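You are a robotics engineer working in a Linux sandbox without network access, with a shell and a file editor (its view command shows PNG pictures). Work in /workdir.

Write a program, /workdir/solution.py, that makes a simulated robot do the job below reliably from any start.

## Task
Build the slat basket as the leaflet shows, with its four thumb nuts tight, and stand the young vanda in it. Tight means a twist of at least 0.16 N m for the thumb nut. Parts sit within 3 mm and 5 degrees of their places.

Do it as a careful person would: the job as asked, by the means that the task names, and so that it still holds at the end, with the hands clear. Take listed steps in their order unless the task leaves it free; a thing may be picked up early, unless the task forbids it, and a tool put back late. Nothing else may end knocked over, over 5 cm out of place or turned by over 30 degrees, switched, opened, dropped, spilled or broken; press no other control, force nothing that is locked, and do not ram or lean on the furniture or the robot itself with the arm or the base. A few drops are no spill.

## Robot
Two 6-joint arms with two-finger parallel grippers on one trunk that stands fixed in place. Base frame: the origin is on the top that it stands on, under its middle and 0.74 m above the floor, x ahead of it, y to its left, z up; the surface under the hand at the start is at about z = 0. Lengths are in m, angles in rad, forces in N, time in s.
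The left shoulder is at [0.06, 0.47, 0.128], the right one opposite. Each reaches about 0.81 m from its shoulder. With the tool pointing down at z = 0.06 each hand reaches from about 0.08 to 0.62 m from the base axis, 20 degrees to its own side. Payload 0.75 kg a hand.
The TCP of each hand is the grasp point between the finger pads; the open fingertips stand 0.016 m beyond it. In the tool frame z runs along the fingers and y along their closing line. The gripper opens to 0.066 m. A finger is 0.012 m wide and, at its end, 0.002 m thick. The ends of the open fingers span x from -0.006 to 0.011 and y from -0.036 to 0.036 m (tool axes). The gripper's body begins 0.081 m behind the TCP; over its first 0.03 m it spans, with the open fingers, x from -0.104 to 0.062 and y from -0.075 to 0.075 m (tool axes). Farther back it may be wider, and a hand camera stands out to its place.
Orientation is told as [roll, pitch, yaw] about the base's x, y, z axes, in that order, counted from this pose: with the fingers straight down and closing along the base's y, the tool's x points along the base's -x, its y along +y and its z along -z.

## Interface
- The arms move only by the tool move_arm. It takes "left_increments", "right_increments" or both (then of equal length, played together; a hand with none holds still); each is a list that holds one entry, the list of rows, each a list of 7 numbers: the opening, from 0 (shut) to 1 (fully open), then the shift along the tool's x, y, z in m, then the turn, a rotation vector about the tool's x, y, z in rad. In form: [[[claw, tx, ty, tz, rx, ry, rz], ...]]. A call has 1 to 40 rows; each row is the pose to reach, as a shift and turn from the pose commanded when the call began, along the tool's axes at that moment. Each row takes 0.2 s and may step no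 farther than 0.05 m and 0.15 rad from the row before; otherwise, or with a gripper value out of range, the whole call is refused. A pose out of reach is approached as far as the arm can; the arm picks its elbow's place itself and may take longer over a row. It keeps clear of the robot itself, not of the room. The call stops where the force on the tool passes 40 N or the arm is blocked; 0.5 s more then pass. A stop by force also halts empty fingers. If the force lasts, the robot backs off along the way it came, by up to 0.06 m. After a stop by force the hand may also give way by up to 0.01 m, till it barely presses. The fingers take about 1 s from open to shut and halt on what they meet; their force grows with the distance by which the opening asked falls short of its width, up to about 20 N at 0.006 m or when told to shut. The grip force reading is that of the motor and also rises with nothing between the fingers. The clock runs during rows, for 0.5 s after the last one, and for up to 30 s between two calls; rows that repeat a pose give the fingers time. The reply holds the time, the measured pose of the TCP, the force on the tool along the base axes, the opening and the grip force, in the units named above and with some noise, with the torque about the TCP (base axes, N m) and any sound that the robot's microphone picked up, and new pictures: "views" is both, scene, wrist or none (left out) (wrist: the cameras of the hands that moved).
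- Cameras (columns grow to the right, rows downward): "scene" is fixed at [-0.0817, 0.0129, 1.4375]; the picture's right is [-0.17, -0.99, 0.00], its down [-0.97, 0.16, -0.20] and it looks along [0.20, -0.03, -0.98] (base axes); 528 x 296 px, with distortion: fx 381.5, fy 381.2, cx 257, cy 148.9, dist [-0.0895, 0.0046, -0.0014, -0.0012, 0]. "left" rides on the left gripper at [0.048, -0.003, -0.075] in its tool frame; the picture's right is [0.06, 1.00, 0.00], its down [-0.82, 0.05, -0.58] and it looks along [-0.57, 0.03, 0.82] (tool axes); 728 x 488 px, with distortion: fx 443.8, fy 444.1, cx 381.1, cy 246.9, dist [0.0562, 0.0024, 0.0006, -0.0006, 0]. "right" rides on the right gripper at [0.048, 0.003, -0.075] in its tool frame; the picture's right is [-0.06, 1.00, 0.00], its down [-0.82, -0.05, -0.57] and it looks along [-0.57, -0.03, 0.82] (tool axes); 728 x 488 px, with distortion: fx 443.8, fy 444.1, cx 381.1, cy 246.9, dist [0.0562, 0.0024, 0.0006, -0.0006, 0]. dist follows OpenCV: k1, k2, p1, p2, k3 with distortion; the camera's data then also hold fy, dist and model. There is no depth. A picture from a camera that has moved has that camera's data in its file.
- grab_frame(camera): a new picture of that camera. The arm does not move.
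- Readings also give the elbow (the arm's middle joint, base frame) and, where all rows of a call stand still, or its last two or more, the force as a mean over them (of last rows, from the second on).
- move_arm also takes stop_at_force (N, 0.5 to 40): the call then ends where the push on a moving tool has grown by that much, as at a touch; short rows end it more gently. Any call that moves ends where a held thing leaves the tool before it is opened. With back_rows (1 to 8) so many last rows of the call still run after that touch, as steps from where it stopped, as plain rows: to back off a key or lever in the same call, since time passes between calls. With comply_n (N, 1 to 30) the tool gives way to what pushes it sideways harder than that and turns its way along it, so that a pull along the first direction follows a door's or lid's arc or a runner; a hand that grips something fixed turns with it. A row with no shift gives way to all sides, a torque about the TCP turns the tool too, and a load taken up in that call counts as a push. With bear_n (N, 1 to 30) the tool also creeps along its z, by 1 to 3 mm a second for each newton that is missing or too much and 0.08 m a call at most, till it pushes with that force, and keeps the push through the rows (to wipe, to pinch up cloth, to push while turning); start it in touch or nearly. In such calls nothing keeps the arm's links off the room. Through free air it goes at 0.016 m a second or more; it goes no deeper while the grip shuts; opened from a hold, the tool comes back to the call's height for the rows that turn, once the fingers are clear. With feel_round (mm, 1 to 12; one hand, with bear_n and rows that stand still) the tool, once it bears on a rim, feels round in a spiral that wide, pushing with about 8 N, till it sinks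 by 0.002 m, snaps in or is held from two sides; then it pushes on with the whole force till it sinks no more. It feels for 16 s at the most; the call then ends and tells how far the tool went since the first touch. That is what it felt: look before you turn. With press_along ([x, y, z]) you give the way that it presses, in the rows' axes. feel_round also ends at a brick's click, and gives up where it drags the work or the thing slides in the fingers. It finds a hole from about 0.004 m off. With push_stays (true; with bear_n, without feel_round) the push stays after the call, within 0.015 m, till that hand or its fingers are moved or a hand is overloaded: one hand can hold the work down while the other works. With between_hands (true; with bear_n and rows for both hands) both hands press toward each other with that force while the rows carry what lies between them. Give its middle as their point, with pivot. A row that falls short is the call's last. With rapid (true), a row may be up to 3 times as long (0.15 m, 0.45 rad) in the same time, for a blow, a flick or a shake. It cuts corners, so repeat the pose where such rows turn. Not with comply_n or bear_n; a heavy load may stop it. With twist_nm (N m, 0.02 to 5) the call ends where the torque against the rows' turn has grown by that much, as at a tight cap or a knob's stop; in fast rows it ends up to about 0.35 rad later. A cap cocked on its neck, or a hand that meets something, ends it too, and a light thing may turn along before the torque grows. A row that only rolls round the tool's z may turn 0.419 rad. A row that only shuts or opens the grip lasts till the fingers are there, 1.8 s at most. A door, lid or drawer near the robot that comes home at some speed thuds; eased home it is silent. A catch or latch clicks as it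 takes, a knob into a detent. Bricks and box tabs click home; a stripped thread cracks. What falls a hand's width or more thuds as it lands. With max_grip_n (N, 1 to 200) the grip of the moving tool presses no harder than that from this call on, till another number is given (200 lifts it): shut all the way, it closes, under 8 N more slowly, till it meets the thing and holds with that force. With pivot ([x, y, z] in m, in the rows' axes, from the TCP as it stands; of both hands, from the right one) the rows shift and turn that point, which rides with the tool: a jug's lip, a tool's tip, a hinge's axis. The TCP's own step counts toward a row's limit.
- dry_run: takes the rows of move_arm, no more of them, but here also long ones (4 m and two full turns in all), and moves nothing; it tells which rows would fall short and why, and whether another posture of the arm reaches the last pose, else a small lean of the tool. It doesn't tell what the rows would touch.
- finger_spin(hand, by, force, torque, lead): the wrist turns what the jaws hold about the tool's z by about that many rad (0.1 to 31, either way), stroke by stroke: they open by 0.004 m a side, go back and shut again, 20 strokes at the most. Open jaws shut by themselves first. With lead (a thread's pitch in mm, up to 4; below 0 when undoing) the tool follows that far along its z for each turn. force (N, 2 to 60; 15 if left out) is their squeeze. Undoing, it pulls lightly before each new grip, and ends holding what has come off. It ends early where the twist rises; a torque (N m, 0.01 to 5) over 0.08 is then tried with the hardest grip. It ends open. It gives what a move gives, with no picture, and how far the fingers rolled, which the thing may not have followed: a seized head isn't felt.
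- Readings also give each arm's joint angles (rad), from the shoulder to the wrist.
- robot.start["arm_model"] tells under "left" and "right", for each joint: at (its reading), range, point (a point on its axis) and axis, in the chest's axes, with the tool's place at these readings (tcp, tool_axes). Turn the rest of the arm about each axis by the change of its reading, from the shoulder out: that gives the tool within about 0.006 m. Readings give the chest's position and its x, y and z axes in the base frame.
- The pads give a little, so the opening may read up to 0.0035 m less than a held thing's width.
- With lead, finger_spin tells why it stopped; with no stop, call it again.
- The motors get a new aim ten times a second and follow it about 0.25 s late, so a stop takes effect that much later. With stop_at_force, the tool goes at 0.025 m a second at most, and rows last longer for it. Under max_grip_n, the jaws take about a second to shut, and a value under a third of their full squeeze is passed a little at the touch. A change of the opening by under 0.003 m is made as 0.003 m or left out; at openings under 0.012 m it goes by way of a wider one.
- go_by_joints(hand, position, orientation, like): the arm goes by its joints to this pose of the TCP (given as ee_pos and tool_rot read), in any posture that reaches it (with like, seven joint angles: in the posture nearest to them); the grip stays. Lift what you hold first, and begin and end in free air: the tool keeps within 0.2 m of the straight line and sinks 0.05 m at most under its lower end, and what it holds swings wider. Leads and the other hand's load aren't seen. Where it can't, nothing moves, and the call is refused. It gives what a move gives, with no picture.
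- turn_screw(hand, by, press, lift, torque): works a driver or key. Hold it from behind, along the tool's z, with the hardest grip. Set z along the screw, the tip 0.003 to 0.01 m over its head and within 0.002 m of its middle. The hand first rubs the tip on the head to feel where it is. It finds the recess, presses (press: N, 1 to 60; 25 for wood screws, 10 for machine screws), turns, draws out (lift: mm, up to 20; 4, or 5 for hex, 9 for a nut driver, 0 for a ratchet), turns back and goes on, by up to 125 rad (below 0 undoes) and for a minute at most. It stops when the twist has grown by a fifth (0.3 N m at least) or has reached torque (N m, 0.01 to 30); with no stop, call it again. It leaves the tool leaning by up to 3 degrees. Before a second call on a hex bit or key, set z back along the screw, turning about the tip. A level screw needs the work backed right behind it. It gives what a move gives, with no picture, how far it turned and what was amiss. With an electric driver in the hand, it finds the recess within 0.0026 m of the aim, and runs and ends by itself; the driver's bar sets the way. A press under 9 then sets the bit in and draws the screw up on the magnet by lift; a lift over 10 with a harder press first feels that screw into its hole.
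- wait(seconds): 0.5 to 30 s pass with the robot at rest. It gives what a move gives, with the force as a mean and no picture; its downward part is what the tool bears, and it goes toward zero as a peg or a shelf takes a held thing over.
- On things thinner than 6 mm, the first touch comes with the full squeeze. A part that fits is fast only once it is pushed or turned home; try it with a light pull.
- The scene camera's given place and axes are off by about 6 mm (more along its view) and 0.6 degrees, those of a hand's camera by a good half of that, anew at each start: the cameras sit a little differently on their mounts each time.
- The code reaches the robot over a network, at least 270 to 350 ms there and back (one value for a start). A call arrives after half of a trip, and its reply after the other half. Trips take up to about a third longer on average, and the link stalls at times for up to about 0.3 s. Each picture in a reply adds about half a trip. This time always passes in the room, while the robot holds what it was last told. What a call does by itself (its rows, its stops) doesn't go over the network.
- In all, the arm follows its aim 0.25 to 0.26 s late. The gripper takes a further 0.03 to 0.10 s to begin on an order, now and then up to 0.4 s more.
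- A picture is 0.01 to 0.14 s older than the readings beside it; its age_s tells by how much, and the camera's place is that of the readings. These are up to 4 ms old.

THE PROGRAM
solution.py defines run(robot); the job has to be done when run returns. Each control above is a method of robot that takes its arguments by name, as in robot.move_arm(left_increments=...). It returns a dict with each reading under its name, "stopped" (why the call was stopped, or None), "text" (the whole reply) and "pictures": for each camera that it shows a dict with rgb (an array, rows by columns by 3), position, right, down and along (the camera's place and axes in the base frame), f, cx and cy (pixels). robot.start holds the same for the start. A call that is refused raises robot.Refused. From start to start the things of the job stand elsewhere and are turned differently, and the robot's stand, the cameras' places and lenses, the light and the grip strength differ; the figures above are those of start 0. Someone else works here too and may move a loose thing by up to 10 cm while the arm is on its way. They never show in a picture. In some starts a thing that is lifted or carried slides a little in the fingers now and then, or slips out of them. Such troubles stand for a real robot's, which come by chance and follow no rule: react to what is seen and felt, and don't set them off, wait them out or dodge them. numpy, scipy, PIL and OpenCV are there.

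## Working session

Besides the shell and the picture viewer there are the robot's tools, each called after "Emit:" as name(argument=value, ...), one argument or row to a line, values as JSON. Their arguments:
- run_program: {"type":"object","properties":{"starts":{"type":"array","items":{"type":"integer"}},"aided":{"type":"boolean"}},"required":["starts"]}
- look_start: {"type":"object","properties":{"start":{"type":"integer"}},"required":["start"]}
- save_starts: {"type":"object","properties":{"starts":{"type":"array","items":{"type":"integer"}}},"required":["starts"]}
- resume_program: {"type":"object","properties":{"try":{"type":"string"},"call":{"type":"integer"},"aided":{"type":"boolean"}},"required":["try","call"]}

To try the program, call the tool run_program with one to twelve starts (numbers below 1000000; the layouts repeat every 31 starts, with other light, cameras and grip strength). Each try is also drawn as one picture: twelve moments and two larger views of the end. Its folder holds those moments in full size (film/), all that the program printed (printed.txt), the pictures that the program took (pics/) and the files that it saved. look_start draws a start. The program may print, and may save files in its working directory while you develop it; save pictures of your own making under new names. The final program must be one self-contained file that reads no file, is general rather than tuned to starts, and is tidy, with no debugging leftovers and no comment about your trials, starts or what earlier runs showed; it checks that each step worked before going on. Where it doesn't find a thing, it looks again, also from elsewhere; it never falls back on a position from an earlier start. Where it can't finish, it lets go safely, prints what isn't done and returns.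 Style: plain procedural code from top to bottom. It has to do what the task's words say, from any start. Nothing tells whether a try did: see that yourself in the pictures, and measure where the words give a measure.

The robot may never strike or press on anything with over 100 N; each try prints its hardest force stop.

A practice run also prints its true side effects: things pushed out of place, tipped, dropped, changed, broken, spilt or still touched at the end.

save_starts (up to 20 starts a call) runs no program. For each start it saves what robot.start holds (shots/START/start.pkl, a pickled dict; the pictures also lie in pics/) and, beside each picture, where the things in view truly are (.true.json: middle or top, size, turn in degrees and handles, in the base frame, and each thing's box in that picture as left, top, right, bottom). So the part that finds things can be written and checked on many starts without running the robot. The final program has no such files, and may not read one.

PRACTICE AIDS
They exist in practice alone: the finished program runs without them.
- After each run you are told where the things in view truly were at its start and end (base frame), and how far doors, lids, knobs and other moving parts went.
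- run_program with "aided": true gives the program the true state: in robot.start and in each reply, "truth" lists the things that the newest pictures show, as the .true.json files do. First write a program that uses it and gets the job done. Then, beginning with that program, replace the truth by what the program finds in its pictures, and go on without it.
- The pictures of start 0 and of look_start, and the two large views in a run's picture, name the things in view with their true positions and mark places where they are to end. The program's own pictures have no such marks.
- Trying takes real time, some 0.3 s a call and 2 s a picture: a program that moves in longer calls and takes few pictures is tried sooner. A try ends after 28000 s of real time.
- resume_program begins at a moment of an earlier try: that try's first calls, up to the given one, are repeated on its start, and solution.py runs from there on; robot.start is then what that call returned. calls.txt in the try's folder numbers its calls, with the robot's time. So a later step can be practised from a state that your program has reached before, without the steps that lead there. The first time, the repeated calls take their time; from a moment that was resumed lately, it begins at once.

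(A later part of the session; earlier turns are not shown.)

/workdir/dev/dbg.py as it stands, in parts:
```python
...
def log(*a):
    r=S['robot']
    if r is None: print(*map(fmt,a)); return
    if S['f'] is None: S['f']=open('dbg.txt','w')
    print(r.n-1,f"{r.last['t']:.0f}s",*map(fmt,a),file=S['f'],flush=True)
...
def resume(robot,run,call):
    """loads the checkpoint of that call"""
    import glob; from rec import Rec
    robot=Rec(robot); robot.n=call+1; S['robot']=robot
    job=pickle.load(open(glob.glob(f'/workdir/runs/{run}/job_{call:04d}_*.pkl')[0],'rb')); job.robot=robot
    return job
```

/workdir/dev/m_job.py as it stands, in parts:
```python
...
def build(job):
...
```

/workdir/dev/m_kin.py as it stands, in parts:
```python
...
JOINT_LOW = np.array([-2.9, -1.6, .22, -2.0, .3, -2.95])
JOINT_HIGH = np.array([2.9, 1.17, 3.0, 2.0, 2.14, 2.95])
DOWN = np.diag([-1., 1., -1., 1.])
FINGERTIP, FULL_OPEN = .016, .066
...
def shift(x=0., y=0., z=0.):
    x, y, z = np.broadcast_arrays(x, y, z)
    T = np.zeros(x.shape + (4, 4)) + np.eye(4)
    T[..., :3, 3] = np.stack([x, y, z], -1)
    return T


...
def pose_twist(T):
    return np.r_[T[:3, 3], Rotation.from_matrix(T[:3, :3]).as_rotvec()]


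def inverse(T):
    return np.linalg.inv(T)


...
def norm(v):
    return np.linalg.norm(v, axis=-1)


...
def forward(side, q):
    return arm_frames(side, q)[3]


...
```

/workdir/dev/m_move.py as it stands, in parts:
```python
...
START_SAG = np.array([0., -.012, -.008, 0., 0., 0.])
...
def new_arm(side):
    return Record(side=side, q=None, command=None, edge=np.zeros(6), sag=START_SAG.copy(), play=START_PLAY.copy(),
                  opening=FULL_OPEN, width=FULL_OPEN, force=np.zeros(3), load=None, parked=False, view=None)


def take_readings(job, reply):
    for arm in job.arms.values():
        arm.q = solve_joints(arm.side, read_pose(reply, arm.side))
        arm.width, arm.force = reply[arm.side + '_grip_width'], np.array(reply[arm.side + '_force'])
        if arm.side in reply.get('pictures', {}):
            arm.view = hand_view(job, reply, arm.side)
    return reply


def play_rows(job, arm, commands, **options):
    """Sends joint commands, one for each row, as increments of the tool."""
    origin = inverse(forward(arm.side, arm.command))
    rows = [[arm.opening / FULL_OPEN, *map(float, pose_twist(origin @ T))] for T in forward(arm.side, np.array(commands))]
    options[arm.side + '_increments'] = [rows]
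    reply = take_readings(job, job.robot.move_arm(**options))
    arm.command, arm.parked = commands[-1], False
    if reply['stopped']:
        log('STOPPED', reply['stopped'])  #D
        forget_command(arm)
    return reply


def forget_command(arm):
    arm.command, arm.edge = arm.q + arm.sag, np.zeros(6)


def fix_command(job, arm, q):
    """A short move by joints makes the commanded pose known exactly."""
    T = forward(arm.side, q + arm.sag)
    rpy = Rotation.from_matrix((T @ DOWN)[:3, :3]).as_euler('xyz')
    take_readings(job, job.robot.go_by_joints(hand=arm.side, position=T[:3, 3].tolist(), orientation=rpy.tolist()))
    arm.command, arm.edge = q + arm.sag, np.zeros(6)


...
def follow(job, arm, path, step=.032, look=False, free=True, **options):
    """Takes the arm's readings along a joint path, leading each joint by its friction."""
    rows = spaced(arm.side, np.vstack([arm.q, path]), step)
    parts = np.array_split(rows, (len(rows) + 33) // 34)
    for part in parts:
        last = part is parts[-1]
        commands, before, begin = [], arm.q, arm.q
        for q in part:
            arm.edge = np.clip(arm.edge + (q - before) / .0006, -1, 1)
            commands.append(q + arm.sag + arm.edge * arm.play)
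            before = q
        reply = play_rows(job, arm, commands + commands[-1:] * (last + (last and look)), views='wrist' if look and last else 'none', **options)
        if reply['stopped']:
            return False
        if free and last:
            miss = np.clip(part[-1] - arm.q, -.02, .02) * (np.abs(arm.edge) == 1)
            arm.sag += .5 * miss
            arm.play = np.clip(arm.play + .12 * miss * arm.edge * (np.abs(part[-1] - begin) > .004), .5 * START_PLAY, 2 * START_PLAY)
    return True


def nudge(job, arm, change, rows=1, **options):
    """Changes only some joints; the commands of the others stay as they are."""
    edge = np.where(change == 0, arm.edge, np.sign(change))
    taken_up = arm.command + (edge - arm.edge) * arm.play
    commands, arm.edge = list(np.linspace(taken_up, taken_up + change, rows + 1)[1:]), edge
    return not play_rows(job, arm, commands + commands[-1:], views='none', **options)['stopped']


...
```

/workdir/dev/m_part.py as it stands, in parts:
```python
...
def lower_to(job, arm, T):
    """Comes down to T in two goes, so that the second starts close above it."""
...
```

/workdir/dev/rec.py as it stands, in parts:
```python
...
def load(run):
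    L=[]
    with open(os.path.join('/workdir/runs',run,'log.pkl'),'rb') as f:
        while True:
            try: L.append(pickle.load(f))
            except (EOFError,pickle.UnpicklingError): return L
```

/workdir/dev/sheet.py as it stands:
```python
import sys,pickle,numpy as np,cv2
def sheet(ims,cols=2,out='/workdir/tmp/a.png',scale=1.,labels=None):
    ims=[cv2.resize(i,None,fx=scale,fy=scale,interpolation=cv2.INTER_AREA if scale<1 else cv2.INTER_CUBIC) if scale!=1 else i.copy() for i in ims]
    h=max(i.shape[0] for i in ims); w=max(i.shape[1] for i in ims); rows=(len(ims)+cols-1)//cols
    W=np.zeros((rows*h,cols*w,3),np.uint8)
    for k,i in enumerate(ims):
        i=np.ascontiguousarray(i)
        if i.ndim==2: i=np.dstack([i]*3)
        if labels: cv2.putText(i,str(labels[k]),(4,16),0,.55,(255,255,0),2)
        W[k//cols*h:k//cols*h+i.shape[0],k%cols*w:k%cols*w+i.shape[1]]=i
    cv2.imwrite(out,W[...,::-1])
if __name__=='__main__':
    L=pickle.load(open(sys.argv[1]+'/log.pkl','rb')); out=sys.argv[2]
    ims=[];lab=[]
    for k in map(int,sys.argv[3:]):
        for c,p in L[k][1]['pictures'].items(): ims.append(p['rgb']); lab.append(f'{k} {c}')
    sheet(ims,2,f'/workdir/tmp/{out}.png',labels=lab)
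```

```bash
cd /workdir; cat dev/m_part.py dev/m_job.py dev/dbg.py dev/rec.py dev/exp.py dev/tu.py dev/ds.py
```

```text
from m_look import *

# ---------------------------------------------------------------- taking a part and putting it down

GRIP_WIDTH = {'pale': .016, 'dark': .016, 'strap': .004, 'nut': .023, 'vanda': .012}
SPARE_OPENING = .013
HOLES = np.array([[-PITCH, 0, 0], [PITCH, 0, 0]])
HOVER = .045


def bar_grips(kind, seating=True):
    """TCP poses in a slat's or a strap's frame, the camera looking along it, and what each costs; for seating a hole has to be in view."""
    offsets, extra, best = ([.018, 0, -.018], [0, 1, 1], -.12) if kind == 'strap' else ([.024, .034, .01, -.01, -.03, .046, -.048], [0, .6, 1, 1.2, 2, 2, 3], -.05)
    offset, lean = (a.ravel() for a in np.meshgrid(offsets, best + np.array([0, -.1, .1, -.2, .2, -.3, .3, -.42, .45, -.55, .6])))
    z = .054 if kind == 'strap' else .003 + FINGERTIP * np.cos(lean) + np.maximum(.0085 * np.sin(lean), -.002 * np.sin(lean))
    grips = hand_pose(-offset, 0., z, 0., lean)
    holes = carry(inverse(grips @ MOUNT['left']), HOLES + [0, 0, FACES[kind][1]])
    shown = (np.abs(holes[..., 1]) < .5 * holes[..., 2])[:, :1 if kind == 'strap' else 2]
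    cost = 3 * np.abs(lean - best) + np.tile(extra, 11) + seating * (.8 * ~shown[:, 0] + .4 * ~shown[:, -1])
    if not seating:
        swayed = [shift(z=.002) @ grips[::2] @ shift(z=FINGERTIP) @ turn(0, sway) @ shift(z=-FINGERTIP) for sway in (-.16, .16)]
        return np.vstack([grips, *swayed]), np.r_[cost, cost[::2] + 2, cost[::2] + 2]
    keep = (shown.any(1) | (kind == 'strap')) & (np.abs(offset) < .04)
    return grips[keep], cost[keep]


def strain(job, arm, poses, lifts, opening, skip=(), gap=.002):
    """What it costs to have the tool at each pose and at these heights over it; inf where it can't."""
    q = joints_for(job, arm.side, shift(z=np.array(lifts))[:, None] @ poses)
    room = joint_room(q).min(0)
    cost, able = np.full(len(poses), np.inf), room > .06
    if able.any():
        gaps = clearance(job, arm.side, q[:, able].reshape(-1, 6), hand_solids(opening), room_balls(job, skip), -.01).reshape(len(lifts), -1).min(0)
        cost[able] = np.where(gaps > gap, 4 * np.maximum(.35 - room[able], 0) + 100 * np.maximum(.008 - gaps, 0), np.inf)
    return cost


def both_ways(T):
    return [T, T @ turn(2, np.pi)]


def taking_costs(job, arm, T, kind, grips, skip=()):
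    """Costs of the grips on a part at T, for either end of it."""
    return np.array([strain(job, arm, way @ grips, (0, HOVER / 2, HOVER), GRIP_WIDTH[kind] + SPARE_OPENING, skip) for way in both_ways(T)])


def seating_costs(job, arm, seat, kind, grips):
    """Costs of the grips for lowering a part down the rods, for either way round, and how far short of its seat it is let go."""
    opening, top = GRIP_WIDTH[kind] + .008, ROD_TOP + .02 - seat[2, 3]
    drops = np.array([0, .004, .008, .012]) if seat[2, 3] < .05 else np.zeros(1)
    costs = np.array([[strain(job, arm, pose_of(job, job.base) @ way @ grips, np.linspace(drop, top, 5), opening, gap=.003) + 100 * drop
                       for way in both_ways(seat)] for drop in drops])
    return costs.min(0), drops[costs.argmin(0)]


def plan_part(job, kind, seat):
    """The cheapest way to bring a part of this kind to its seat with one arm."""
    grips, extra = bar_grips(kind)
    plans = []
    for arm in job.arms.values():
        seating, drops = seating_costs(job, arm, seat, kind, grips)
        nearer = norm(SHOULDER[arm.side] - job.room[:3, 3]) < norm(SHOULDER[other_arm(job, arm).side] - job.room[:3, 3])
        for thing in [thing for thing in job.things if thing.kind == kind and np.isfinite(seating).any()]:
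            cost = taking_costs(job, arm, pose_of(job, thing), kind, grips, [thing])[:, None] + seating + extra
            end, way, k = np.unravel_index(np.argmin(cost), cost.shape)
            handy = norm(SHOULDER[other_arm(job, arm).side] - pose_of(job, thing)[:3, 3]) < .56
            plans.append(Record(cost=cost[end, way, k] + .5 * nearer + .5 * handy + thing.tries, arm=arm, thing=thing, end=turn(2, end * np.pi),
                                grip=grips[k], seat=both_ways(seat)[way], drop=drops[way, k]))
    return min([plan for plan in plans if np.isfinite(plan.cost)], key=lambda plan: plan.cost, default=None)


def plan_handover(job, kind, seat):
    """A part, the arm that can take it and a free place for it from where the other arm can bring it to its seat."""
    (grips, extra), (loose, more) = bar_grips(kind), bar_grips(kind, False)
    for second in sorted(job.arms.values(), key=lambda arm: norm(SHOULDER[arm.side] - job.room[:3, 3])):
        first, seating = other_arm(job, second), seating_costs(job, second, seat, kind, grips)[0].min(0) + extra
        things = [thing for thing in job.things if thing.kind == kind]
        taking = np.array([taking_costs(job, first, pose_of(job, thing), kind, loose, [thing]) + more + thing.tries for thing in things])
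        plans = []
        for spot in free_spots(job, kind) if np.isfinite(seating).any() and np.isfinite(taking).any() else []:
            onward = (taking_costs(job, second, spot, kind, grips) + seating).min()
            cost = taking[:, :, None] + taking_costs(job, first, spot, kind, loose) + onward
            n, end, way, k = np.unravel_index(np.argmin(cost), cost.shape)
            if np.isfinite(cost.min()):
                plans.append(Record(cost=cost.min(), arm=first, thing=things[n], end=turn(2, end * np.pi), grip=loose[k], spot=both_ways(spot)[way]))
            if len(plans) > 10:
                break
        if plans:
            return min(plans, key=lambda plan: plan.cost)
    return None


def free_spots(job, kind):
    """Free places on the table that both arms reach, roomiest first."""
    x, y, yaw = (a.ravel() for a in np.mgrid[.07:.42:.02, -.16:.17:.02, 0:np.pi:np.pi / (1 if kind == 'nut' else 8)])
    poses, balls = flat_pose(x, y, yaw), room_balls(job)
    balls = balls[(balls[:, 2] < .03) & (np.abs(balls[:, 1]) < .3)]
    ends = carry(poses, HOLES * (.01 if kind == 'nut' else 1.15))
    gap = gap_to_segment(ends[:, 0], ends[:, 1], balls) - .01
    reach = np.max([np.hypot(x - at[0], y - at[1]) for at in SHOULDER.values()], 0)
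    score = np.minimum(gap, .03) - .3 * np.maximum(reach - .52, 0) + job.dice.uniform(0, .004, len(x))
    return [poses[k] for k in np.argsort(-score) if gap[k] > .012 and not inside_basket(job, poses[k])][:80]


def take(job, arm, thing, end, grip):
    """Grips the part and lifts it; end turns the part's frame to the one that grip is given in."""
    free_hand(job, arm)
    thing.tries += 1
    was = pose_of(job, thing)
    if not travel(job, arm, joints_for(job, arm.side, shift(z=HOVER) @ was @ end @ grip), True, opening=FULL_OPEN):
        return False
    found = note_things(job, arm.view)
    log('take', arm.side, thing.kind, thing.name, among(thing, found), pose_twist(inverse(was) @ pose_of(job, thing))[[0, 1, 5]] * 1000)  #D
    if not among(thing, found):
        drop_thing(job, thing)
        return False
    T = pose_of(job, thing) @ end @ grip
    arm.opening = GRIP_WIDTH[thing.kind] + SPARE_OPENING
    if not np.isfinite(strain(job, arm, T[None], (0, HOVER / 2), arm.opening, [thing], 0.)[0]) or not lower_to(job, arm, T):
        straight(job, arm, shift(z=HOVER) @ T)
        return False
    set_opening(job, arm, 0.)
    arm.load = Record(kind=thing.kind, pose=inverse(tool_pose(job, arm)) @ pose_of(job, thing) @ end)
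    arm.load.pose[1, 3] = 0
    log('gripped', arm.width * 1000)  #D
    drop_thing(job, thing)
    if abs(arm.width + .001 - GRIP_WIDTH[thing.kind]) > .003:
        let_go(job, arm)
        return False
    straight(job, arm, shift(z=HOVER) @ tool_pose(job, arm), look=True)
    return check_load(job, arm)


def lower_to(job, arm, T):
    """Comes down to T in two goes, so that the second starts close above it."""
    for lift in (.022, .008, 0):
        if not straight(job, arm, shift(z=lift) @ T, .012 if lift > .01 else .005, free=lift > 0):
            return False
    log('lowered', (tool_pose(job, arm) - T)[:3, 3] * 1000)  #D
    return True


def let_go(job, arm, lift=HOVER):
    set_opening(job, arm, min(arm.width + .01, FULL_OPEN))
    arm.load = None
    straight(job, arm, shift(z=lift) @ tool_pose(job, arm), .02)


def check_load(job, arm):
    """Measures how the held part sits in the fingers, from the hand's latest picture."""
    mount, load = camera_mount(arm.side, job.mean[ARM_SLOT[arm.side]]), arm.load
    if arm.width < GRIP_WIDTH[load.kind] - .0036:
        log('LOST', arm.width * 1000)  #D
        arm.load = None
        return False
    fit = search_fit(arm.view, SHAPES[load.kind], inverse(mount) @ load.pose, body_spread(.003, .001, .002, .02, .04, .015), 14, .88)
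    log('held', *(fit and (fit.count, fit.support, pose_twist(inverse(load.pose) @ mount @ fit.T) * 1000, np.sqrt(np.diag(fit.spread))[[0, 4]] * 1000) or ()))  #D
    fit and picture('held', overlay(arm.view, fit))  #D
    if not fit or fit.support < .6:
        return False
    load.pose = mount @ fit.T
    return True


def overlay(view, fit):  #D
    im, px = view.rgb.copy(), project(view, carry(fit.T, fit.points))  #D
    for p, m in zip(px, fit.matched):  #D
        cv2.circle(im, (int(p[0] * 16), int(p[1] * 16)), 20, (0, 255, 255) if m else (255, 0, 255), -1, cv2.LINE_AA, 4)  #D
    return im  #D


def put_down(job, arm, spot):
    kind, T = arm.load.kind, spot @ inverse(arm.load.pose)
    if not travel(job, arm, joints_for(job, arm.side, shift(z=.04) @ T), True) or not check_load(job, arm):
        return False
    lower_to(job, arm, spot @ inverse(arm.load.pose))
    let_go(job, arm)
    add_thing(job, kind, spot).seen = 2
    return True


# ---------------------------------------------------------------- threading a part onto the rods

def holes_of(kind):
    return HOLES[:1] * 0 if kind == 'nut' else HOLES


def shoulder_lever(job, arm):
    return norm((tool_pose(job, arm) @ arm.load.pose)[:2, 3] - SHOULDER[arm.side][:2])


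def seat_joints(job, arm, seat, z):
    return joints_for(job, arm.side, shift(z=z - seat[2, 3]) @ pose_of(job, job.base) @ seat @ inverse(arm.load.pose))


def aim_errors(job, arm, seat, q):
    """How the holes miss the rods and how the part is tilted, once the shoulder alone has lowered it to their tips."""
    for _ in range(2):
        T = true_pose(job, arm.side, q) @ arm.load.pose
        q = q + [0, (T[2, 3] - ROD_TOP) / shoulder_lever(job, arm), 0, 0, 0, 0]
    T, holes = true_pose(job, arm.side, q) @ arm.load.pose, holes_of(arm.load.kind)
    return (carry(T, holes) - carry(pose_of(job, job.base) @ seat, holes))[:, :2].ravel(), T[:2, 2]


def aim(job, arm, seat, tolerance):
    """Trims the joints till the holes are over the rods, with the wrist alone where that tilts the part little."""
    for _ in range(9):
        miss, tilt = aim_errors(job, arm, seat, arm.q)
        log('  aim', miss * 1000, np.degrees(tilt))  #D
        if norm(miss.reshape(-1, 2)).max() < tolerance and norm(tilt) < .03:
            return True
        slopes = [np.concatenate(aim_errors(job, arm, seat, arm.q + d)) - np.r_[miss, tilt] for d in np.eye(6) * 1e-4]
        scale = np.r_[np.full(len(miss), .0002), .012, .012]
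        J, error = np.transpose(slopes) * 1e4 / scale[:, None], np.r_[miss, tilt] / scale
        for joints in ([3, 4, 5], [0, 2, 3, 4, 5]):
            change, A = np.zeros(6), J[:, joints]
            change[joints] = -np.linalg.solve(A.T @ A + np.eye(len(joints)) / .04 ** 2, A.T @ error)
            if norm(error + J @ change) < 2:
                break
        change[np.abs(change) < .0008] = 0
        lift = (tool_pose(job, arm) - true_pose(job, arm.side, arm.q + change))[2, 3]
        change[1] = -lift / shoulder_lever(job, arm) * (lift > .002)
        before = arm.q  #D
        if not nudge(job, arm, change):
            return False
        log('    change', change * 1000, 'got', (arm.q - before) * 1000)  #D
    return False


def load_height(job, arm):
    """The height of the held part's underside at its higher hole."""
    return carry(tool_pose(job, arm) @ arm.load.pose, holes_of(arm.load.kind))[:, 2].max()


def hover_over(job, arm, seat):
    """Brings the held part over the rods and measures it and the basket there."""
    q = seat_joints(job, arm, seat, ROD_TOP)
    q[1] -= .014 / norm(forward(arm.side, q)[:2, 3] - SHOULDER[arm.side][:2])
    if joint_room(q) < 0 or not travel(job, arm, q, True) or not check_load(job, arm):
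        return False
    held = inverse(camera_mount(arm.side, job.mean[ARM_SLOT[arm.side]])) @ arm.load.pose
    fit = basket_fit(job, arm.view, [(np.array([[0, 0, .007, .078, .011, .009]]), held)])
    if fit:
        picture('basket', overlay(arm.view, fit))  #D
        learn(job, arm.view, [(job.base, fit)])
    return True


def sink_to(job, arm, z):
    """Lowers the held part by the shoulder alone, making up once or twice for what friction holds back."""
    for _ in range(3):
        gap = (tool_pose(job, arm) @ arm.load.pose)[2, 3] - z
        if gap > .002:
            before = arm.q[1]  #D
            nudge(job, arm, np.array([0, min(gap, .03 if _ == 0 else .004) / shoulder_lever(job, arm), 0, 0, 0, 0]), int(gap / .004) + 1)
            log('  sink', gap * 1000, 'got', (arm.q[1] - before) * shoulder_lever(job, arm) * 1000, 'lead', (arm.command - arm.q) * 1000, arm.force)  #D
    take_picture(job, arm)


def thread_on(job, arm, seat, drop):
    """Lowers the held slat or strap down the rods to its seat and lets go."""
    for _ in range(4):
        if not hover_over(job, arm, seat):
            return False
        aim(job, arm, seat, .0006)
        sink_to(job, arm, ROD_TOP - .009)
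        base_may_have_moved(job, .0005)
        if not check_load(job, arm):
            return False
        log('engage', (load_height(job, arm) - ROD_TOP) * 1000, aim_errors(job, arm, seat, arm.q)[0] * 1000, arm.force)  #D
        if load_height(job, arm) < ROD_TOP - .003:
            for _ in range(2):
                z = (tool_pose(job, arm) @ arm.load.pose)[2, 3]
                if z > seat[2, 3] + drop + .002:
                    follow(job, arm, [seat_joints(job, arm, seat, z) for z in np.linspace(z, seat[2, 3] + drop, 6)[1:]], .007)
                log('seated', (load_height(job, arm) - seat[2, 3] - drop) * 1000, (tool_pose(job, arm) @ arm.load.pose - pose_of(job, job.base) @ seat)[:2, 3] * 1000, arm.force)  #D
            let_go(job, arm, ROD_TOP + .025 - seat[2, 3] + .03 * (arm.load.kind == 'strap'))
            base_may_have_moved(job, .002)
            return True
        straight(job, arm, shift(z=.02) @ tool_pose(job, arm))
    return False


def seated(job, arm, kind, seat):
    """Whether a new picture shows the part on its seat."""
    if not check_basket(job, arm, carry(seat, SHAPES[kind][0][::8, :3])):
        return False
    T = inverse(camera_of(job, arm.view)) @ pose_of(job, job.base)
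    fit = fit_edges(arm.view, SHAPES[kind], T @ seat, body_spread(.001, .001, .002, .01, .02, .01), basket_screens(job, T), reach=8)
    log('verify', *(fit and (fit.count, fit.support, pose_twist(inverse(T @ seat) @ fit.T) * 1000) or ()), 'base', job.mean[job.base.slot] * 1000)  #D
    fit and picture('verify', overlay(arm.view, fit))  #D
    return True
from m_part import *

# ---------------------------------------------------------------- the job

LAYERS = ('dark', 'pale', 'pale', 'dark', 'pale', 'pale', 'strap')


def layer_seats(layer):
    """The two seats of a layer in the base's frame; the layers cross each other."""
    return [turn(2, np.pi / 2 * (layer % 2 == 0 and LAYERS[layer] != 'strap')) @ shift(0, y, SLAT_TALL * (layer + 1)) for y in (-PITCH, PITCH)]


def begin(robot):
    job = Record(robot=robot, arms={side: new_arm(side) for side in SIDES}, things=[], names=0, placed=[], grey={}, surveyed=False,
                 dice=np.random.default_rng(1))
    job.mean, job.cover = new_belief()
    take_readings(job, robot.start)
    for arm in job.arms.values():
        forget_command(arm)
        follow(job, arm, [arm.q + [0, -.17, 0, 0, .17, 0], park_joints(arm.side) + [0, -.03, 0, 0, .03, 0]], free=False, look=True)
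        fix_command(job, arm, park_joints(arm.side))
        arm.parked = True
    job.open_view = {side: arm.view for side, arm in job.arms.items()}
    return job


def set_bar(job, kind, seat):
    for _ in range(6):
        if kind in missing(job):
            survey(job)
        plan = plan_part(job, kind, seat)
        if plan is None:
            plan = plan_handover(job, kind, seat)
            log('handover', plan and (plan.arm.side, plan.thing.name, plan.cost, plan.spot[:2, 3] * 1000))  #D
            if plan is None:
                return False
            if take(job, plan.arm, plan.thing, plan.end, plan.grip):
                put_down(job, plan.arm, plan.spot)
            continue
        arm = plan.arm
        log('PLAN', kind, len(job.placed), arm.side, plan.thing.name, plan.cost, 'grip', plan.grip[:3, 3] * 1000, 'lean', plan.grip[0, 2], 'drop', plan.drop * 1000)  #D
        if take(job, arm, plan.thing, plan.end, plan.grip) and thread_on(job, arm, plan.seat, plan.drop):
            job.placed.append((kind, seat))
            return seated(job, arm, kind, seat)
        if arm.load:
            return False
    return False


def build(job):
    while len(job.placed) < 2 * len(LAYERS):
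        layer = len(job.placed) // 2
        checkpoint(job, f'p{len(job.placed)}')  #D
        if len(job.placed) >= STOP[0]:  #D
            return  #D
        if not set_bar(job, LAYERS[layer], layer_seats(layer)[len(job.placed) % 2]):
            print('Not done: layer', layer + 1)
            return


STOP = [99]  #D


def run(robot):
    job = begin(robot)
    if meet_base(job):
        survey(job)
        build(job)
import pickle,time,os,numpy as np
np.set_printoptions(suppress=True,linewidth=220,precision=1)
S=dict(robot=None,f=None)
def fmt(a):
    return f'{a:.2f}' if isinstance(a,(float,np.floating)) else str(a)
def log(*a):
    r=S['robot']
    if r is None: print(*map(fmt,a)); return
    if S['f'] is None: S['f']=open('dbg.txt','w')
    print(r.n-1,f"{r.last['t']:.0f}s",*map(fmt,a),file=S['f'],flush=True)
def checkpoint(job,tag):
    r=S['robot']
    if r is None: return
    rob=job.robot; job.robot=None; views={s:a.view for s,a in job.arms.items()}
    pickle.dump(job,open(f'job_{r.n-1:04d}_{tag}.pkl','wb')); job.robot=rob
    log('CHECKPOINT',tag,'cpu',round(time.process_time()))
def picture(name,im):
    import cv2; r=S['robot']
    cv2.imwrite(f'dbg_{r.n-1 if r else 0:04d}_{name}.jpg',im[...,::-1])
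def resume(robot,run,call):
    """loads the checkpoint of that call"""
    import glob; from rec import Rec
    robot=Rec(robot); robot.n=call+1; S['robot']=robot
    job=pickle.load(open(glob.glob(f'/workdir/runs/{run}/job_{call:04d}_*.pkl')[0],'rb')); job.robot=robot
    return job
import pickle,time,os
class Rec:
    """records all calls and replies"""
    def __init__(s,robot):
        s._r=robot; s.start=robot.start; s.Refused=robot.Refused; s.f=open('log.pkl','wb'); s.n=0; s.put('start',{},robot.start); s.t0=time.time(); s.last=robot.start
    def put(s,name,kw,r): pickle.dump((name,kw,r),s.f); s.f.flush(); s.n+=1
    def __getattr__(s,name):
        def call(**kw):
            r=getattr(s._r,name)(**kw); s.put(name,kw,r); s.last=r if 't' in r else s.last; return r
        return call
def load(run):
    L=[]
    with open(os.path.join('/workdir/runs',run,'log.pkl'),'rb') as f:
        while True:
            try: L.append(pickle.load(f))
            except (EOFError,pickle.UnpicklingError): return L
from m_job import *
import dbg
def tr(job,reply,word='nut'):
    for t in reply.get('truth',[]):
        if word in t['name']: log('   TRUTH',{k:v for k,v in t.items() if k not in('box','name','size')})
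def snap(job,arm,name):
    r=play_rows(job,arm,[arm.command],views='both'); picture(name,arm.view.rgb); tr(job,r)
    log('  pose',tool_pose(job,arm)[:3,3]*1000,np.degrees(tool_pose(job,arm)[:2,2]),'q6',arm.q[5],'F',arm.force,'w',arm.width*1000)
def nutfit(job,arm):
    mount=camera_mount(arm.side,job.mean[ARM_SLOT[arm.side]]); P=inverse(hand_pose(0.,0.,.0185,0.))
    fit=search_fit(arm.view,NUT,inverse(mount)@P,body_spread(.003,.003,.004,.005,.005,.01),14,.9)
    if fit: log('  nut in tool',(mount@fit.T)[:3,3]*1000,fit.support,'world',(tool_pose(job,arm)@mount@fit.T)[:3,3]*1000); picture('nut',overlay(arm.view,fit))
def roll(job,arm,plan,**o):
    origin=inverse(forward(arm.side,arm.command)); rows=[]
    for w,a in plan: rows.append([w/FULL_OPEN,0,0,0,0,0,a])
    o[arm.side+'_increments']=[rows]; t0=job.robot.last['t']
    r=take_readings(job,job.robot.move_arm(**o)); arm.command=arm.command+[0,0,0,0,0,plan[-1][1]]; arm.opening=plan[-1][0]
    log('roll',r['stopped'],'dt',r['t']-t0,'q6',arm.q[5],'lag',(arm.command-arm.q)*1000,'M',np.array(r[arm.side+'_moment'])*100,'w',arm.width*1000,r[arm.side+'_gripper_force'],'z',tool_pose(job,arm)[:3,3]*1000)
    if r['stopped']: forget_command(arm)
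    return r
def vs(job,arm,name):
    r=play_rows(job,arm,[arm.command],views='both'); picture(name,arm.view.rgb); tr(job,r,'vanda')
    log(name,'pose',tool_pose(job,arm)[:3,3]*1000,np.degrees(tool_pose(job,arm)[:2,2]),'F',arm.force,'w',arm.width*1000)
def run(robot):
    job=dbg.resume(robot,'011_start7',326); take_readings(job,job.robot.start)
    arm=job.arms['right']
    v=[t for t in job.things if t.kind=='vanda'][0]; V=pose_of(job,v); log(V[:2,3]*1000,np.degrees(yaw_of(V)))
    grip=hand_pose(0.,0.,.14,0.)
    c=[joint_room(joints_for(job,arm.side,shift(z=.1)@w@grip)) for w in both_ways(V)]; log(c)
    V=both_ways(V)[np.argmax(c)]
    travel(job,arm,joints_for(job,arm.side,shift(z=.1)@V@grip),True,opening=FULL_OPEN); vs(job,arm,'hover')
    straight(job,arm,shift(z=.05)@V@grip); lower_to(job,arm,V@grip); vs(job,arm,'down')
    set_opening(job,arm,.03); vs(job,arm,'w30')
    set_opening(job,arm,.02); vs(job,arm,'w20')
    set_opening(job,arm,0.); vs(job,arm,'shut')
    arm.load=Record(kind='vanda',pose=inverse(tool_pose(job,arm))@V); drop_thing(job,v)
    straight(job,arm,shift(z=.05)@tool_pose(job,arm)); vs(job,arm,'lift')
    B=pose_of(job,job.base)@shift(z=FLOOR_TOP)
    c=[joint_room(joints_for(job,arm.side,shift(z=.1)@w@grip)) for w in both_ways(B)]; log(c)
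    T=both_ways(B)[np.argmax(c)]@inverse(arm.load.pose)
    log(travel(job,arm,joints_for(job,arm.side,shift(z=.09)@T),True)); vs(job,arm,'over')
    straight(job,arm,shift(z=.03)@T); lower_to(job,arm,T); vs(job,arm,'in')
    set_opening(job,arm,.05); arm.load=None; vs(job,arm,'open')
    straight(job,arm,shift(z=.09)@T); vs(job,arm,'up')
    park(job,arm); vs(job,arm,'parked')
# test utilities
import sys; sys.path.insert(0,'/workdir/dev')
import rec,glob,os,pickle,json,time; from sheet import sheet
import numpy as np,cv2
np.set_printoptions(suppress=True,linewidth=200,precision=2)
def truth(s):
    out=[]
    for c in('scene','left','right'):
        for t in json.load(open(f'/workdir/shots/{s%31}/pics/000_{c}.true.json'))['things']:
            if t['centre'] not in [u['centre'] for u in out]: out.append(t)
    return out
def dots(im,uv,col=(0,255,255),r=1.):
    for u in uv:
        if abs(u).max()<3000: cv2.circle(im,(int(u[0]*16),int(u[1]*16)),int(r*16),col,-1 if r<2 else 1,cv2.LINE_AA,shift=4)
    return im
# sheet of debug pictures: ds.py run out pattern...
import sys,glob,cv2; sys.path.insert(0,'/workdir/dev')
from sheet import sheet
fs=[f for p in sys.argv[3:] for f in sorted(glob.glob(f'/workdir/runs/{sys.argv[1]}/dbg_*{p}*.jpg'))]
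ims=[cv2.imread(f)[...,::-1].copy() for f in fs]
sheet(ims,2 if len(ims)<=4 else 3,f'/workdir/tmp/{sys.argv[2]}.png',labels=[f.split('dbg_')[1][:-4] for f in fs],scale=1 if len(ims)<=4 else .7)
```

```bash
cd /workdir; ls runs; for s in 0 5 7 13; do ls runs/011_start$s/job_*p1[234].pkl; done; cat tmp/st.py; cat tmp/mock.py | head -70; python3 - <<'E'
import sys; sys.path.insert(0,'dev')
import rec
L=rec.load('017_start7') if __import__('os').path.exists('runs/017_start7') else None
print(L and [k for k in L[1][2]])
print(L and L[1][2]['text'][:1500])
E
```

```text
003_start1
004_start0
005_start0
006_start0
006_start2
007_start0
007_start1
007_start12
007_start13
007_start2
007_start3
007_start4
007_start5
007_start6
007_start7
007_start8
007_start9
008_start0
009_start0
010_start0
011_start0
011_start13
011_start2
011_start3
011_start5
011_start7
012_start7
013_start7
014_start7
015_start7
016_start7
017_start7
runs/011_start0/job_0257_p12.pkl
runs/011_start0/job_0279_p13.pkl
runs/011_start5/job_0282_p12.pkl
runs/011_start7/job_0292_p12.pkl
runs/011_start7/job_0326_p13.pkl
runs/011_start13/job_0322_p12.pkl
import sys,re,glob,numpy as np
np.set_printoptions(suppress=True,linewidth=200,precision=1)
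for d in sorted(glob.glob(f'/workdir/runs/{sys.argv[1]}_*')):
    print('==',d[-9:]); n=0; out=[]
    for l in open(d+'/dbg.txt'):
        w=l.split()
        if len(w)<3: continue
        v=[np.array(x.split(),float) for x in re.findall(r'\[([-\d\. e+]+)\]',l)]
        if w[2]=='CHECKPOINT': n=w[3]
        if n in('p12','p13'): continue
        if w[2]=='held' and v and (np.abs(v[0][:3]).max()>2.5 or np.abs(v[0][3:]).max()>40 or float(w[4])<.8): print(' ',n,l.strip())
        if w[2]=='engage' and float(w[3])>-4: print(' ',n,l.strip())
        if w[2]=='verify' and (float(w[4])<.8 or np.abs(v[0][:3]).max()>1.2): print(' ',n,l.strip())
        if w[2] in('STOPPED','LOST','NO','handover','forget'): print(' ',n,l.strip()[:150])
        if w[2]=='take' and (w[6]!='True' or np.abs(v[0][:2]).max()>2): print(' ',n,l.strip())
        if w[2]=='verify': out.append(v[1])
    print('  base',out[0],out[-1])
# offline smoke test: perfect kinematics, perception stubbed from truth
import sys; sys.path.insert(0,'/workdir/dev')
import m_job,m_part,m_look,m_move,m_find; from m_job import *; from tu import *
def mkjob(s):
    job,V=pickle.load(open(f'/workdir/tmp/cal{s}.pkl','rb')); job.dice=np.random.default_rng(0); job.surveyed=True; job.leaflet=np.array([.193,0]); job.leaflet_balls=leaflet_balls(job.room@shift(x=.193))
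    tv=[t for t in truth(s) if 'vanda' in t['name']][0]; add_thing(job,'vanda',flat_pose(*tv['centre'][:2],np.radians(tv['yaw'])))
    for W in V:
        for v in W[:6]: note_things(job,v)
    job.arms={sd:new_arm(sd) for sd in SIDES}; job.open_view={}
    for k,(sd,a) in enumerate(job.arms.items()): a.q=park_joints(sd); a.command=a.q+a.sag; a.view=job.open_view[sd]=V[k][0]; a.parked=True
    return job
def fake_rows(job,arm,commands,**o):
    arm.command=commands[-1]; arm.q=arm.command-arm.sag-arm.edge*arm.play; arm.parked=False; job.t+=.2*len(commands)+.9; return {'stopped':None}
m_move.play_rows=fake_rows
if __name__=='__main__':
  for s in map(int,sys.argv[1:]):
    job=mkjob(s); job.t=0; t0=time.time()
    cells=table_cells(job); m_look.note_things=lambda *a:[]; m_look.missing=lambda j:[]; survey(job); print('survey t',job.t,time.time()-t0)
    out=[]
    while len(job.placed)<14:
        n=len(job.placed); kind=LAYERS[n//2]; seat=layer_seats(n//2)[n%2]; t0=time.time()
        p=plan_part(job,kind,seat)
        if p is None:
            p=plan_handover(job,kind,seat)
            if p is None: out.append('FAIL'); break
            put_thing(job,p.thing,p.spot); out.append(f'H{p.cost:.1f}({time.time()-t0:.0f}s)'); continue
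        arm=p.arm; free_hand(job,arm); ok=travel(job,arm,joints_for(job,arm.side,shift(z=HOVER)@pose_of(job,p.thing)@p.end@p.grip),opening=FULL_OPEN)
        drop_thing(job,p.thing); arm.load=Record(kind=kind,pose=inverse(p.grip)); arm.opening=0; arm.width=.016
        q=seat_joints(job,arm,p.seat,ROD_TOP); q[1]-=.028; ok2=travel(job,arm,q); arm.load=None; job.placed.append((kind,seat))
        ok3=look_at(job,arm,carry(pose_of(job,job.base),BASE[0][::12,:3]),.27,haste=.12) is not None
        out.append(f"{arm.side[0]}{p.cost:.1f}/{-p.grip[0,3]*1000:.0f}/{p.grip[0,2]:.2f}/{p.drop*1000:.0f}{'' if ok and ok2 and ok3 else (ok,ok2,ok3)}")
    print(s,*out,'t',round(job.t))
['stopped', 'text', 't', 'left_ee_pos', 'left_tool_rot', 'left_force', 'left_mean force', 'left_moment', 'left_grip_width', 'left_gripper_force', 'left_joint angles', 'left_elbow', 'right_ee_pos', 'right_tool_rot', 'right_force', 'right_mean force', 'right_moment', 'right_grip_width', 'right_gripper_force', 'right_joint angles', 'right_elbow', "right joints allow a turn about the tool's z of", 'chest position', 'chest axes', 'truth', 'pictures']
t: 790.8
left_ee_pos: [0.2939, 0.3658, 0.3362]
left_tool_rot: [-0.005, 0.18, -0.005]
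left_force: [0.6, -0.8, 0.4]
left_mean force: [0.2, 0.14, 0.12]
left_moment: [0.0, 0.02, -0.02]
left_grip_width: 0.0655
left_gripper_force: 0.1
left_joint angles: [0.365, -0.178, 0.0, 1.412, 0.079, 2.072, 0.391]
left_elbow: [0.0648, 0.4679, 0.4341]
right_ee_pos: [0.4736, -0.4577, 0.2383]
right_tool_rot: [0.035, 0.037, 1.309]
right_force: [-5.6, 0.2, -1.7]
right_mean force: [-5.56, -0.24, -2.0]
right_moment: [-0.02, -0.22, 0.05]
right_grip_width: 0.0659
right_gripper_force: 0.1
right_joint angles: [0.042, 0.222, 0.0, 1.248, -0.026, 1.716, -1.271]
right_elbow: [0.184, -0.4649, 0.408]
right joints allow a turn about the tool's z of: [4.189, -1.745]
chest position: [-0.0001, 0.0002, 0.128]
chest axes: [[1.0, 0.0, 0.0], [0.0, 1.0, 0.0], [0.0, 0.0, 1.0]]
```

```bash
cd /workdir; python3 - <<'E'
import re
def sub(f,a,b,n=1):
    s=open(f).read(); assert s.count(a)>=1,(f,a); open(f,'w').write(s.replace(a,b) if n==0 else s.replace(a,b,n))
sub('dev/m_kin.py',"JOINT_HIGH = np.array([2.9, 1.17, 3.0, 2.0, 2.14, 2.95])","JOINT_HIGH = np.array([2.9, 1.17, 3.0, 2.0, 2.11, 2.95])")
sub('dev/m_move.py',"""        arm.width, arm.force = reply[arm.side + '_grip_width'], np.array(reply[arm.side + '_force'])
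""","""        arm.width, arm.angles = reply[arm.side + '_grip_width'], list(reply[arm.side + '_joint angles'])
        arm.force, arm.moment = np.array(reply[arm.side + '_force']), np.array(reply[arm.side + '_moment'])
""")
sub('dev/m_move.py','''    """Sends joint commands, one for each row, as increments of the tool."""
    origin = inverse(forward(arm.side, arm.command))
    rows = [[arm.opening / FULL_OPEN, *map(float, pose_twist(origin @ T))] for T in forward(arm.side, np.array(commands))]
    options[arm.side + '_increments'] = [rows]
    reply = take_readings(job, job.robot.move_arm(**options))
    arm.command, arm.parked = commands[-1], False
    if reply['stopped']:
        log('STOPPED', reply['stopped'])  #D
        forget_command(arm)
    return reply


def forget_command(arm):
    arm.command, arm.edge = arm.q + arm.sag, np.zeros(6)


def fix_command(job, arm, q):
    """A short move by joints makes the commanded pose known exactly."""
    T = forward(arm.side, q + arm.sag)
    rpy = Rotation.from_matrix((T @ DOWN)[:3, :3]).as_euler('xyz')
    take_readings(job, job.robot.go_by_joints(hand=arm.side, position=T[:3, 3].tolist(), orientation=rpy.tolist()))
    arm.command, arm.edge = q + arm.sag, np.zeros(6)
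''','''    """Sends joint commands, one for each row, as increments of the tool; tells why the call was stopped, if it was."""
    origin = inverse(forward(arm.side, arm.command))
    rows = [[arm.opening / FULL_OPEN, *map(float, pose_twist(origin @ T))] for T in forward(arm.side, np.array(commands))]
    options[arm.side + '_increments'] = [rows]
    try:
        stopped = take_readings(job, job.robot.move_arm(**options))['stopped']
    except job.robot.Refused as refusal:
        stopped = str(refusal)
    arm.command, arm.parked = commands[-1], False
    if stopped:
        log('STOPPED', stopped)  #D
        fix_command(job, arm, arm.q)
    return stopped


def fix_command(job, arm, q):
    """A short move by joints makes the commanded pose known exactly."""
    arm.command, arm.edge = q + arm.sag, np.zeros(6)
    T = forward(arm.side, arm.command)
    rpy = Rotation.from_matrix((T @ DOWN)[:3, :3]).as_euler('xyz')
    try:
        take_readings(job, job.robot.go_by_joints(hand=arm.side, position=T[:3, 3].tolist(), orientation=rpy.tolist(), like=arm.angles))
    except job.robot.Refused as refusal:  #D
        log('FIX REFUSED', refusal)  #D
    except job.robot.Refused:
        pass
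''')
sub('dev/m_move.py','''        reply = play_rows(job, arm, commands + commands[-1:] * (last + (last and look)), views='wrist' if look and last else 'none', **options)
        if reply['stopped']:
            return False
''','''        if play_rows(job, arm, commands + commands[-1:] * (last + (last and look)), views='wrist' if look and last else 'none', **options):
            return False
        if norm((forward(arm.side, arm.q) - forward(arm.side, part[-1]))[:3, 3]) > .025:
            log('SHORT', (arm.q - part[-1]) * 1000, part[-1], arm.force)  #D
            arm.barred.append(part[-1])
            fix_command(job, arm, arm.q)
            return False
''')
sub('dev/m_move.py',"views='none', **options)['stopped']","views='none', **options)")
sub('dev/m_move.py',"force=np.zeros(3), load=None, parked=False, view=None)","load=None, parked=False, view=None, barred=[])")
sub('dev/m_job.py',"        forget_command(arm)\n","        arm.command = arm.q + arm.sag\n")
sub('dev/m_part.py',"'strap': .004,","'strap': .016,")
sub('dev/m_part.py','''    offsets, extra, best = ([.018, 0, -.018], [0, 1, 1], -.12) if kind == 'strap' else ([.024, .034, .01, -.01, -.03, .046, -.048], [0, .6, 1, 1.2, 2, 2, 3], -.05)
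''','''    offsets, extra, best = [.024, .034, .01, -.01, -.03, .046, -.048], [0, .6, 1, 1.2, 2, 2, 3], -.05
''')
sub('dev/m_part.py',"z = .054 if kind == 'strap' else .003 + FINGERTIP","z = .003 * (kind != 'strap') + FINGERTIP")
sub('dev/m_part.py',"[:, :1 if kind == 'strap' else 2]","")
sub('dev/m_part.py',"keep = (shown.any(1) | (kind == 'strap')) &","keep = shown.any(1) &")
sub('dev/m_part.py',"or not lower_to(job, arm, T):","or not lower_to(job, arm, shift(z=-.002 * (thing.kind == 'strap')) @ T):")
sub('dev/m_part.py',"min(gap, .03 if _ == 0 else .004)","min(gap, .06 if _ == 0 else .004)")
sub('dev/m_part.py',"""    cost, able = np.full(len(poses), np.inf), room > .06
""","""    cost, able = np.full(len(poses), np.inf), room > .06
    for barred in arm.barred:
        able &= np.abs(q - barred).max(-1).min(0) > .25
""")
sub('dev/dbg.py',"job.robot=robot\n    return job","job.robot=robot\n    for a in job.arms.values():\n        if not hasattr(a,'barred'): a.barred=[]\n    return job")
E
cat > dev/exp.py <<'E'
from m_job import *
import dbg,m_job,glob,os
def where(robot,tag,run):
    """finds the checkpoint whose time matches"""
    import pickle,re
    for f in glob.glob(f'/workdir/runs/{run}_start*/dbg.txt'):
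        for l in open(f):
            w=l.split()
            if len(w)>3 and w[2]=='CHECKPOINT' and (tag is None or w[3]==tag) and abs(float(w[1][:-1])-robot.start['t'])<1:
                return f.split('/')[-2],int(w[0])
def run(robot):
    job=dbg.resume(robot,*where(robot,None,'0*')); take_readings(job,job.robot.start)
    for arm in job.arms.values():
        arm.sag=START_SAG.copy(); fix_command(job,arm,arm.q)
    build(job)
E
grep -n CHECKPOINT runs/011_start{0,5,7,13}/dbg.txt | grep p12
```

```text
runs/011_start0/dbg.txt:320:257 630s CHECKPOINT p12 cpu 21
runs/011_start5/dbg.txt:354:282 675s CHECKPOINT p12 cpu 24
runs/011_start7/dbg.txt:353:292 720s CHECKPOINT p12 cpu 27
runs/011_start13/dbg.txt:352:322 904s CHECKPOINT p12 cpu 34
```

Emit:
resume_program(
  try="011_start7",
  call=292,
  aided=true,
)

```text
start 7: the program ran to its end; ended at 799 s after 39 calls; force stops 0; side effects: none; picture: runs/018_start7/film.png
truly, at the start (base frame, m): dark slat middle [0.439, -0.328, 0.007], turned 12.0 degrees; dark slat middle [0.449, -0.248, 0.007], turned -1.0 degrees; pale slat middle [0.51, -0.04, 0.007], turned -95.0 degrees; pale slat middle [0.236, 0.116, 0.007], turned -7.0 degrees; pale slat middle [0.448, -0.199, 0.007], turned 2.0 degrees; pale slat middle [0.287, -0.324, 0.007], turned -62.0 degrees; dark slat middle [0.395, 0.235, 0.007], turned -158.0 degrees; dark slat middle [0.443, 0.073, 0.007], turned -1.0 degrees; pale slat middle [0.166, 0.014, 0.007], turned -5.0 degrees; pale slat middle [0.308, -0.476, 0.007], turned -1.0 degrees; pale slat middle [0.177, -0.14, 0.007], turned 33.0 degrees; pale slat middle [0.221, 0.173, 0.007], turned 4.0 degrees; hanger strap middle [0.231, 0.266, 0.03], turned 35.0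 degrees; hanger strap middle [0.107, -0.25, 0.03], turned 7.0 degrees; young vanda middle [0.476, -0.452, 0.1], turned 64.0 degrees; thumb nut middle [0.51, 0.233, 0.006], turned 7.0 degrees
truly, at the end (base frame, m): dark slat middle [0.414, -0.071, 0.021], turned 89.0 degrees; dark slat middle [0.295, -0.07, 0.021], turned -91.0 degrees; pale slat middle [0.355, -0.011, 0.09], turned -1.0 degrees; pale slat middle [0.295, -0.07, 0.077], turned -91.0 degrees; pale slat middle [0.414, -0.07, 0.077], turned -91.0 degrees; pale slat middle [0.414, -0.071, 0.049], turned 89.0 degrees; dark slat middle [0.354, -0.13, 0.063], turned 179.0 degrees; dark slat middle [0.355, -0.011, 0.063], turned -1.0 degrees; pale slat middle [0.354, -0.129, 0.09], turned 179.0 degrees; pale slat middle [0.354, -0.129, 0.035], turned 179.0 degrees; pale slat middle [0.295, -0.07, 0.049], turned 89.0 degrees; pale slat middle [0.356, -0.01, 0.035], turned 0.0 degrees; hanger strap middle [0.355, -0.009, 0.127], turned -1.0 degrees; hanger strap middle [0.353, -0.131, 0.127], turned -1.0 degrees; young vanda middle [0.476, -0.452, 0.1], turned 64.0 degrees; thumb nut middle [0.51, 0.233, 0.006], turned 7.0 degrees
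```

```bash
cd /workdir; cut -c1-190 runs/018_start7/dbg.txt; python3 dev/ds.py 018_start7 a held verify
```

```text
294 722s CHECKPOINT p12 cpu 2
294 722s PLAN strap 12 right 1 1.03 grip [-24.    0.   16.1] lean -0.15 drop 0.00
296 730s take right strap 1 True [0.2 0.1 0.4]
299 736s lowered [0.1 0.6 2.8]
300 738s gripped 15.00
301 740s held 168 0.82 [  0.9  -0.2  -1.   -0.4 -28.5  -8. ] [0.1 5. ]
302 744s held 174 0.74 [ -1.1  -0.1  -1.1 -16.6  53.5  -5.4] [0.1 5. ]
302 744s basket fit 195 0.84 [ 0.1 -0.  -0.5  8.2  2.9  0.9]
302 744s   aim [0.6 0.8 0.5 0. ] [2.4 0.2]
303 746s     change [ 12.1 -20.3  29.2 -24.  -33.9   6. ] got [ 13.5  -7.5  28.9 -23.9 -26.8   9.8]
303 746s   aim [-1.5 -0.7 -1.5 -0.8] [0.7 0.5]
304 747s     change [ 0.  -0.   0.  -3.  -7.  -1.2] got [ 0.8 -1.   0.5 -1.7 -6.2 -5.9]
304 747s   aim [-0.7 -0.  -0.7  0.6] [0.4 0.3]
305 748s     change [ 0.  -0.   0.  -2.9 -1.6  5.8] got [-0.5  0.3 -0.8 -6.1 -0.7 10. ]
305 748s   aim [ 0.7 -0.5  0.7 -0.9] [0.1 0.5]
306 749s     change [ 0.   0.   0.   4.2  0.  -4.9] got [ 0.3 -0.1 -1.1  2.9  1.2 -6.8]
306 749s   aim [ 0.1 -0.2  0.1  0.2] [0.3 0.4]
307 751s   sink 12.62 got 7.45 lead [-0.9 -2.8 -7.2  1.1 -0.2 -0.9] [-1.5 -1.   1.6]
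308 753s   sink 4.41 got 5.20 lead [-1.3 -5.4 -6.9  1.4  1.3 -2.1] [-0.4 -0.2  1.2]
309 754s held 170 0.72 [-0.1  0.   0.4  0.4 -9.5  1.5] [0.1 5.2]
309 754s engage -8.78 [-0.8  0.1 -0.8  0.6] [-1.5 -1.   1.4]
310 756s seated -2.29 [-1.  -0.6] [3.  3.3 9.8]
310 756s seated -2.29 [-1.  -0.6] [3.  3.3 9.8]
313 761s basket fit 389 0.87 [ 0.1  0.2 -0.1  1.9  1.6 -0.3]
313 761s verify 153 0.94 [ 0.4 -1.2 -2.6 -2.1 -2.5  0.8] base [358.7 -65.2  -2.9]
313 761s CHECKPOINT p13 cpu 3
313 761s PLAN strap 13 left 12 1.21 grip [-34.    0.   16.4] lean 0.05 drop 0.00
315 769s take left strap 12 True [-0.2  0.  -0.1]
318 774s lowered [0.4 0.6 2.6]
319 776s gripped 15.00
320 778s held 186 0.76 [  0.   -0.   -0.8  -9.1 -21.7  -8.6] [0.1 3.7]
321 782s held 187 0.82 [ 0.1  0.  -0.3  0.2 -1.6  0.4] [0.1 3.2]
321 782s basket fit 236 1.00 [ 0.3 -0.7 -0.6 -3.1 -2.7  0.3]
321 782s   aim [2.1 3.2 2.1 2.8] [-0.2 -0.2]
322 784s     change [  0.   -0.    0.  -15.3  -7.6  -4.2] got [  0.1   5.2 -11.6 -20.8  -7.1  -9. ]
322 784s   aim [ 0.  -2.6  0.  -2. ] [0.5 1.1]
323 785s     change [ 0.  -0.   0.   5.4  9.8  4.9] got [-0.1  0.1  0.8  7.1  6.4  8.2]
323 785s   aim [ 0.6 -0.3  0.6 -0.7] [0.3 0.5]
324 787s     change [ 0.  -0.   0.  -1.4  2.7 -3.4] got [-0.4  1.2 -0.3 -2.2  5.  -7.6]
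324 787s   aim [-0.5  0.1 -0.5  0.6] [0.6 0.3]
325 788s     change [ 0.   0.   0.   1.7 -2.   3.9] got [-0.   1.7 -1.7  3.4  0.4  7.2]
325 788s   aim [0.2 0.4 0.2 0. ] [0.4 0.2]
326 790s   sink 19.67 got 16.05 lead [ -2.   -4.5 -20.6   3.1   3.9  -0.2] [-7.2 14.1 -4.4]
327 791s held 186 0.79 [ 0.5 -0.   0.2 -1.  -1.1  0.3] [0.1 3.3]
327 791s engage -7.44 [0.6 0.7 0.6 0.5] [-7.  14.2 -4.2]
328 793s seated -2.42 [0.5 0.5] [  8.9 -15.9   3.9]
328 793s seated -2.42 [0.5 0.5] [  8.9 -15.9   3.9]
331 799s basket fit 303 0.89 [-0.2 -0.  -0.2  1.9 -0.6  1.5]
331 799s verify 257 0.86 [  0.9   0.7  -1.7   2.7 -11.4  -1.2] base [358.5 -65.6  -1.3]
```

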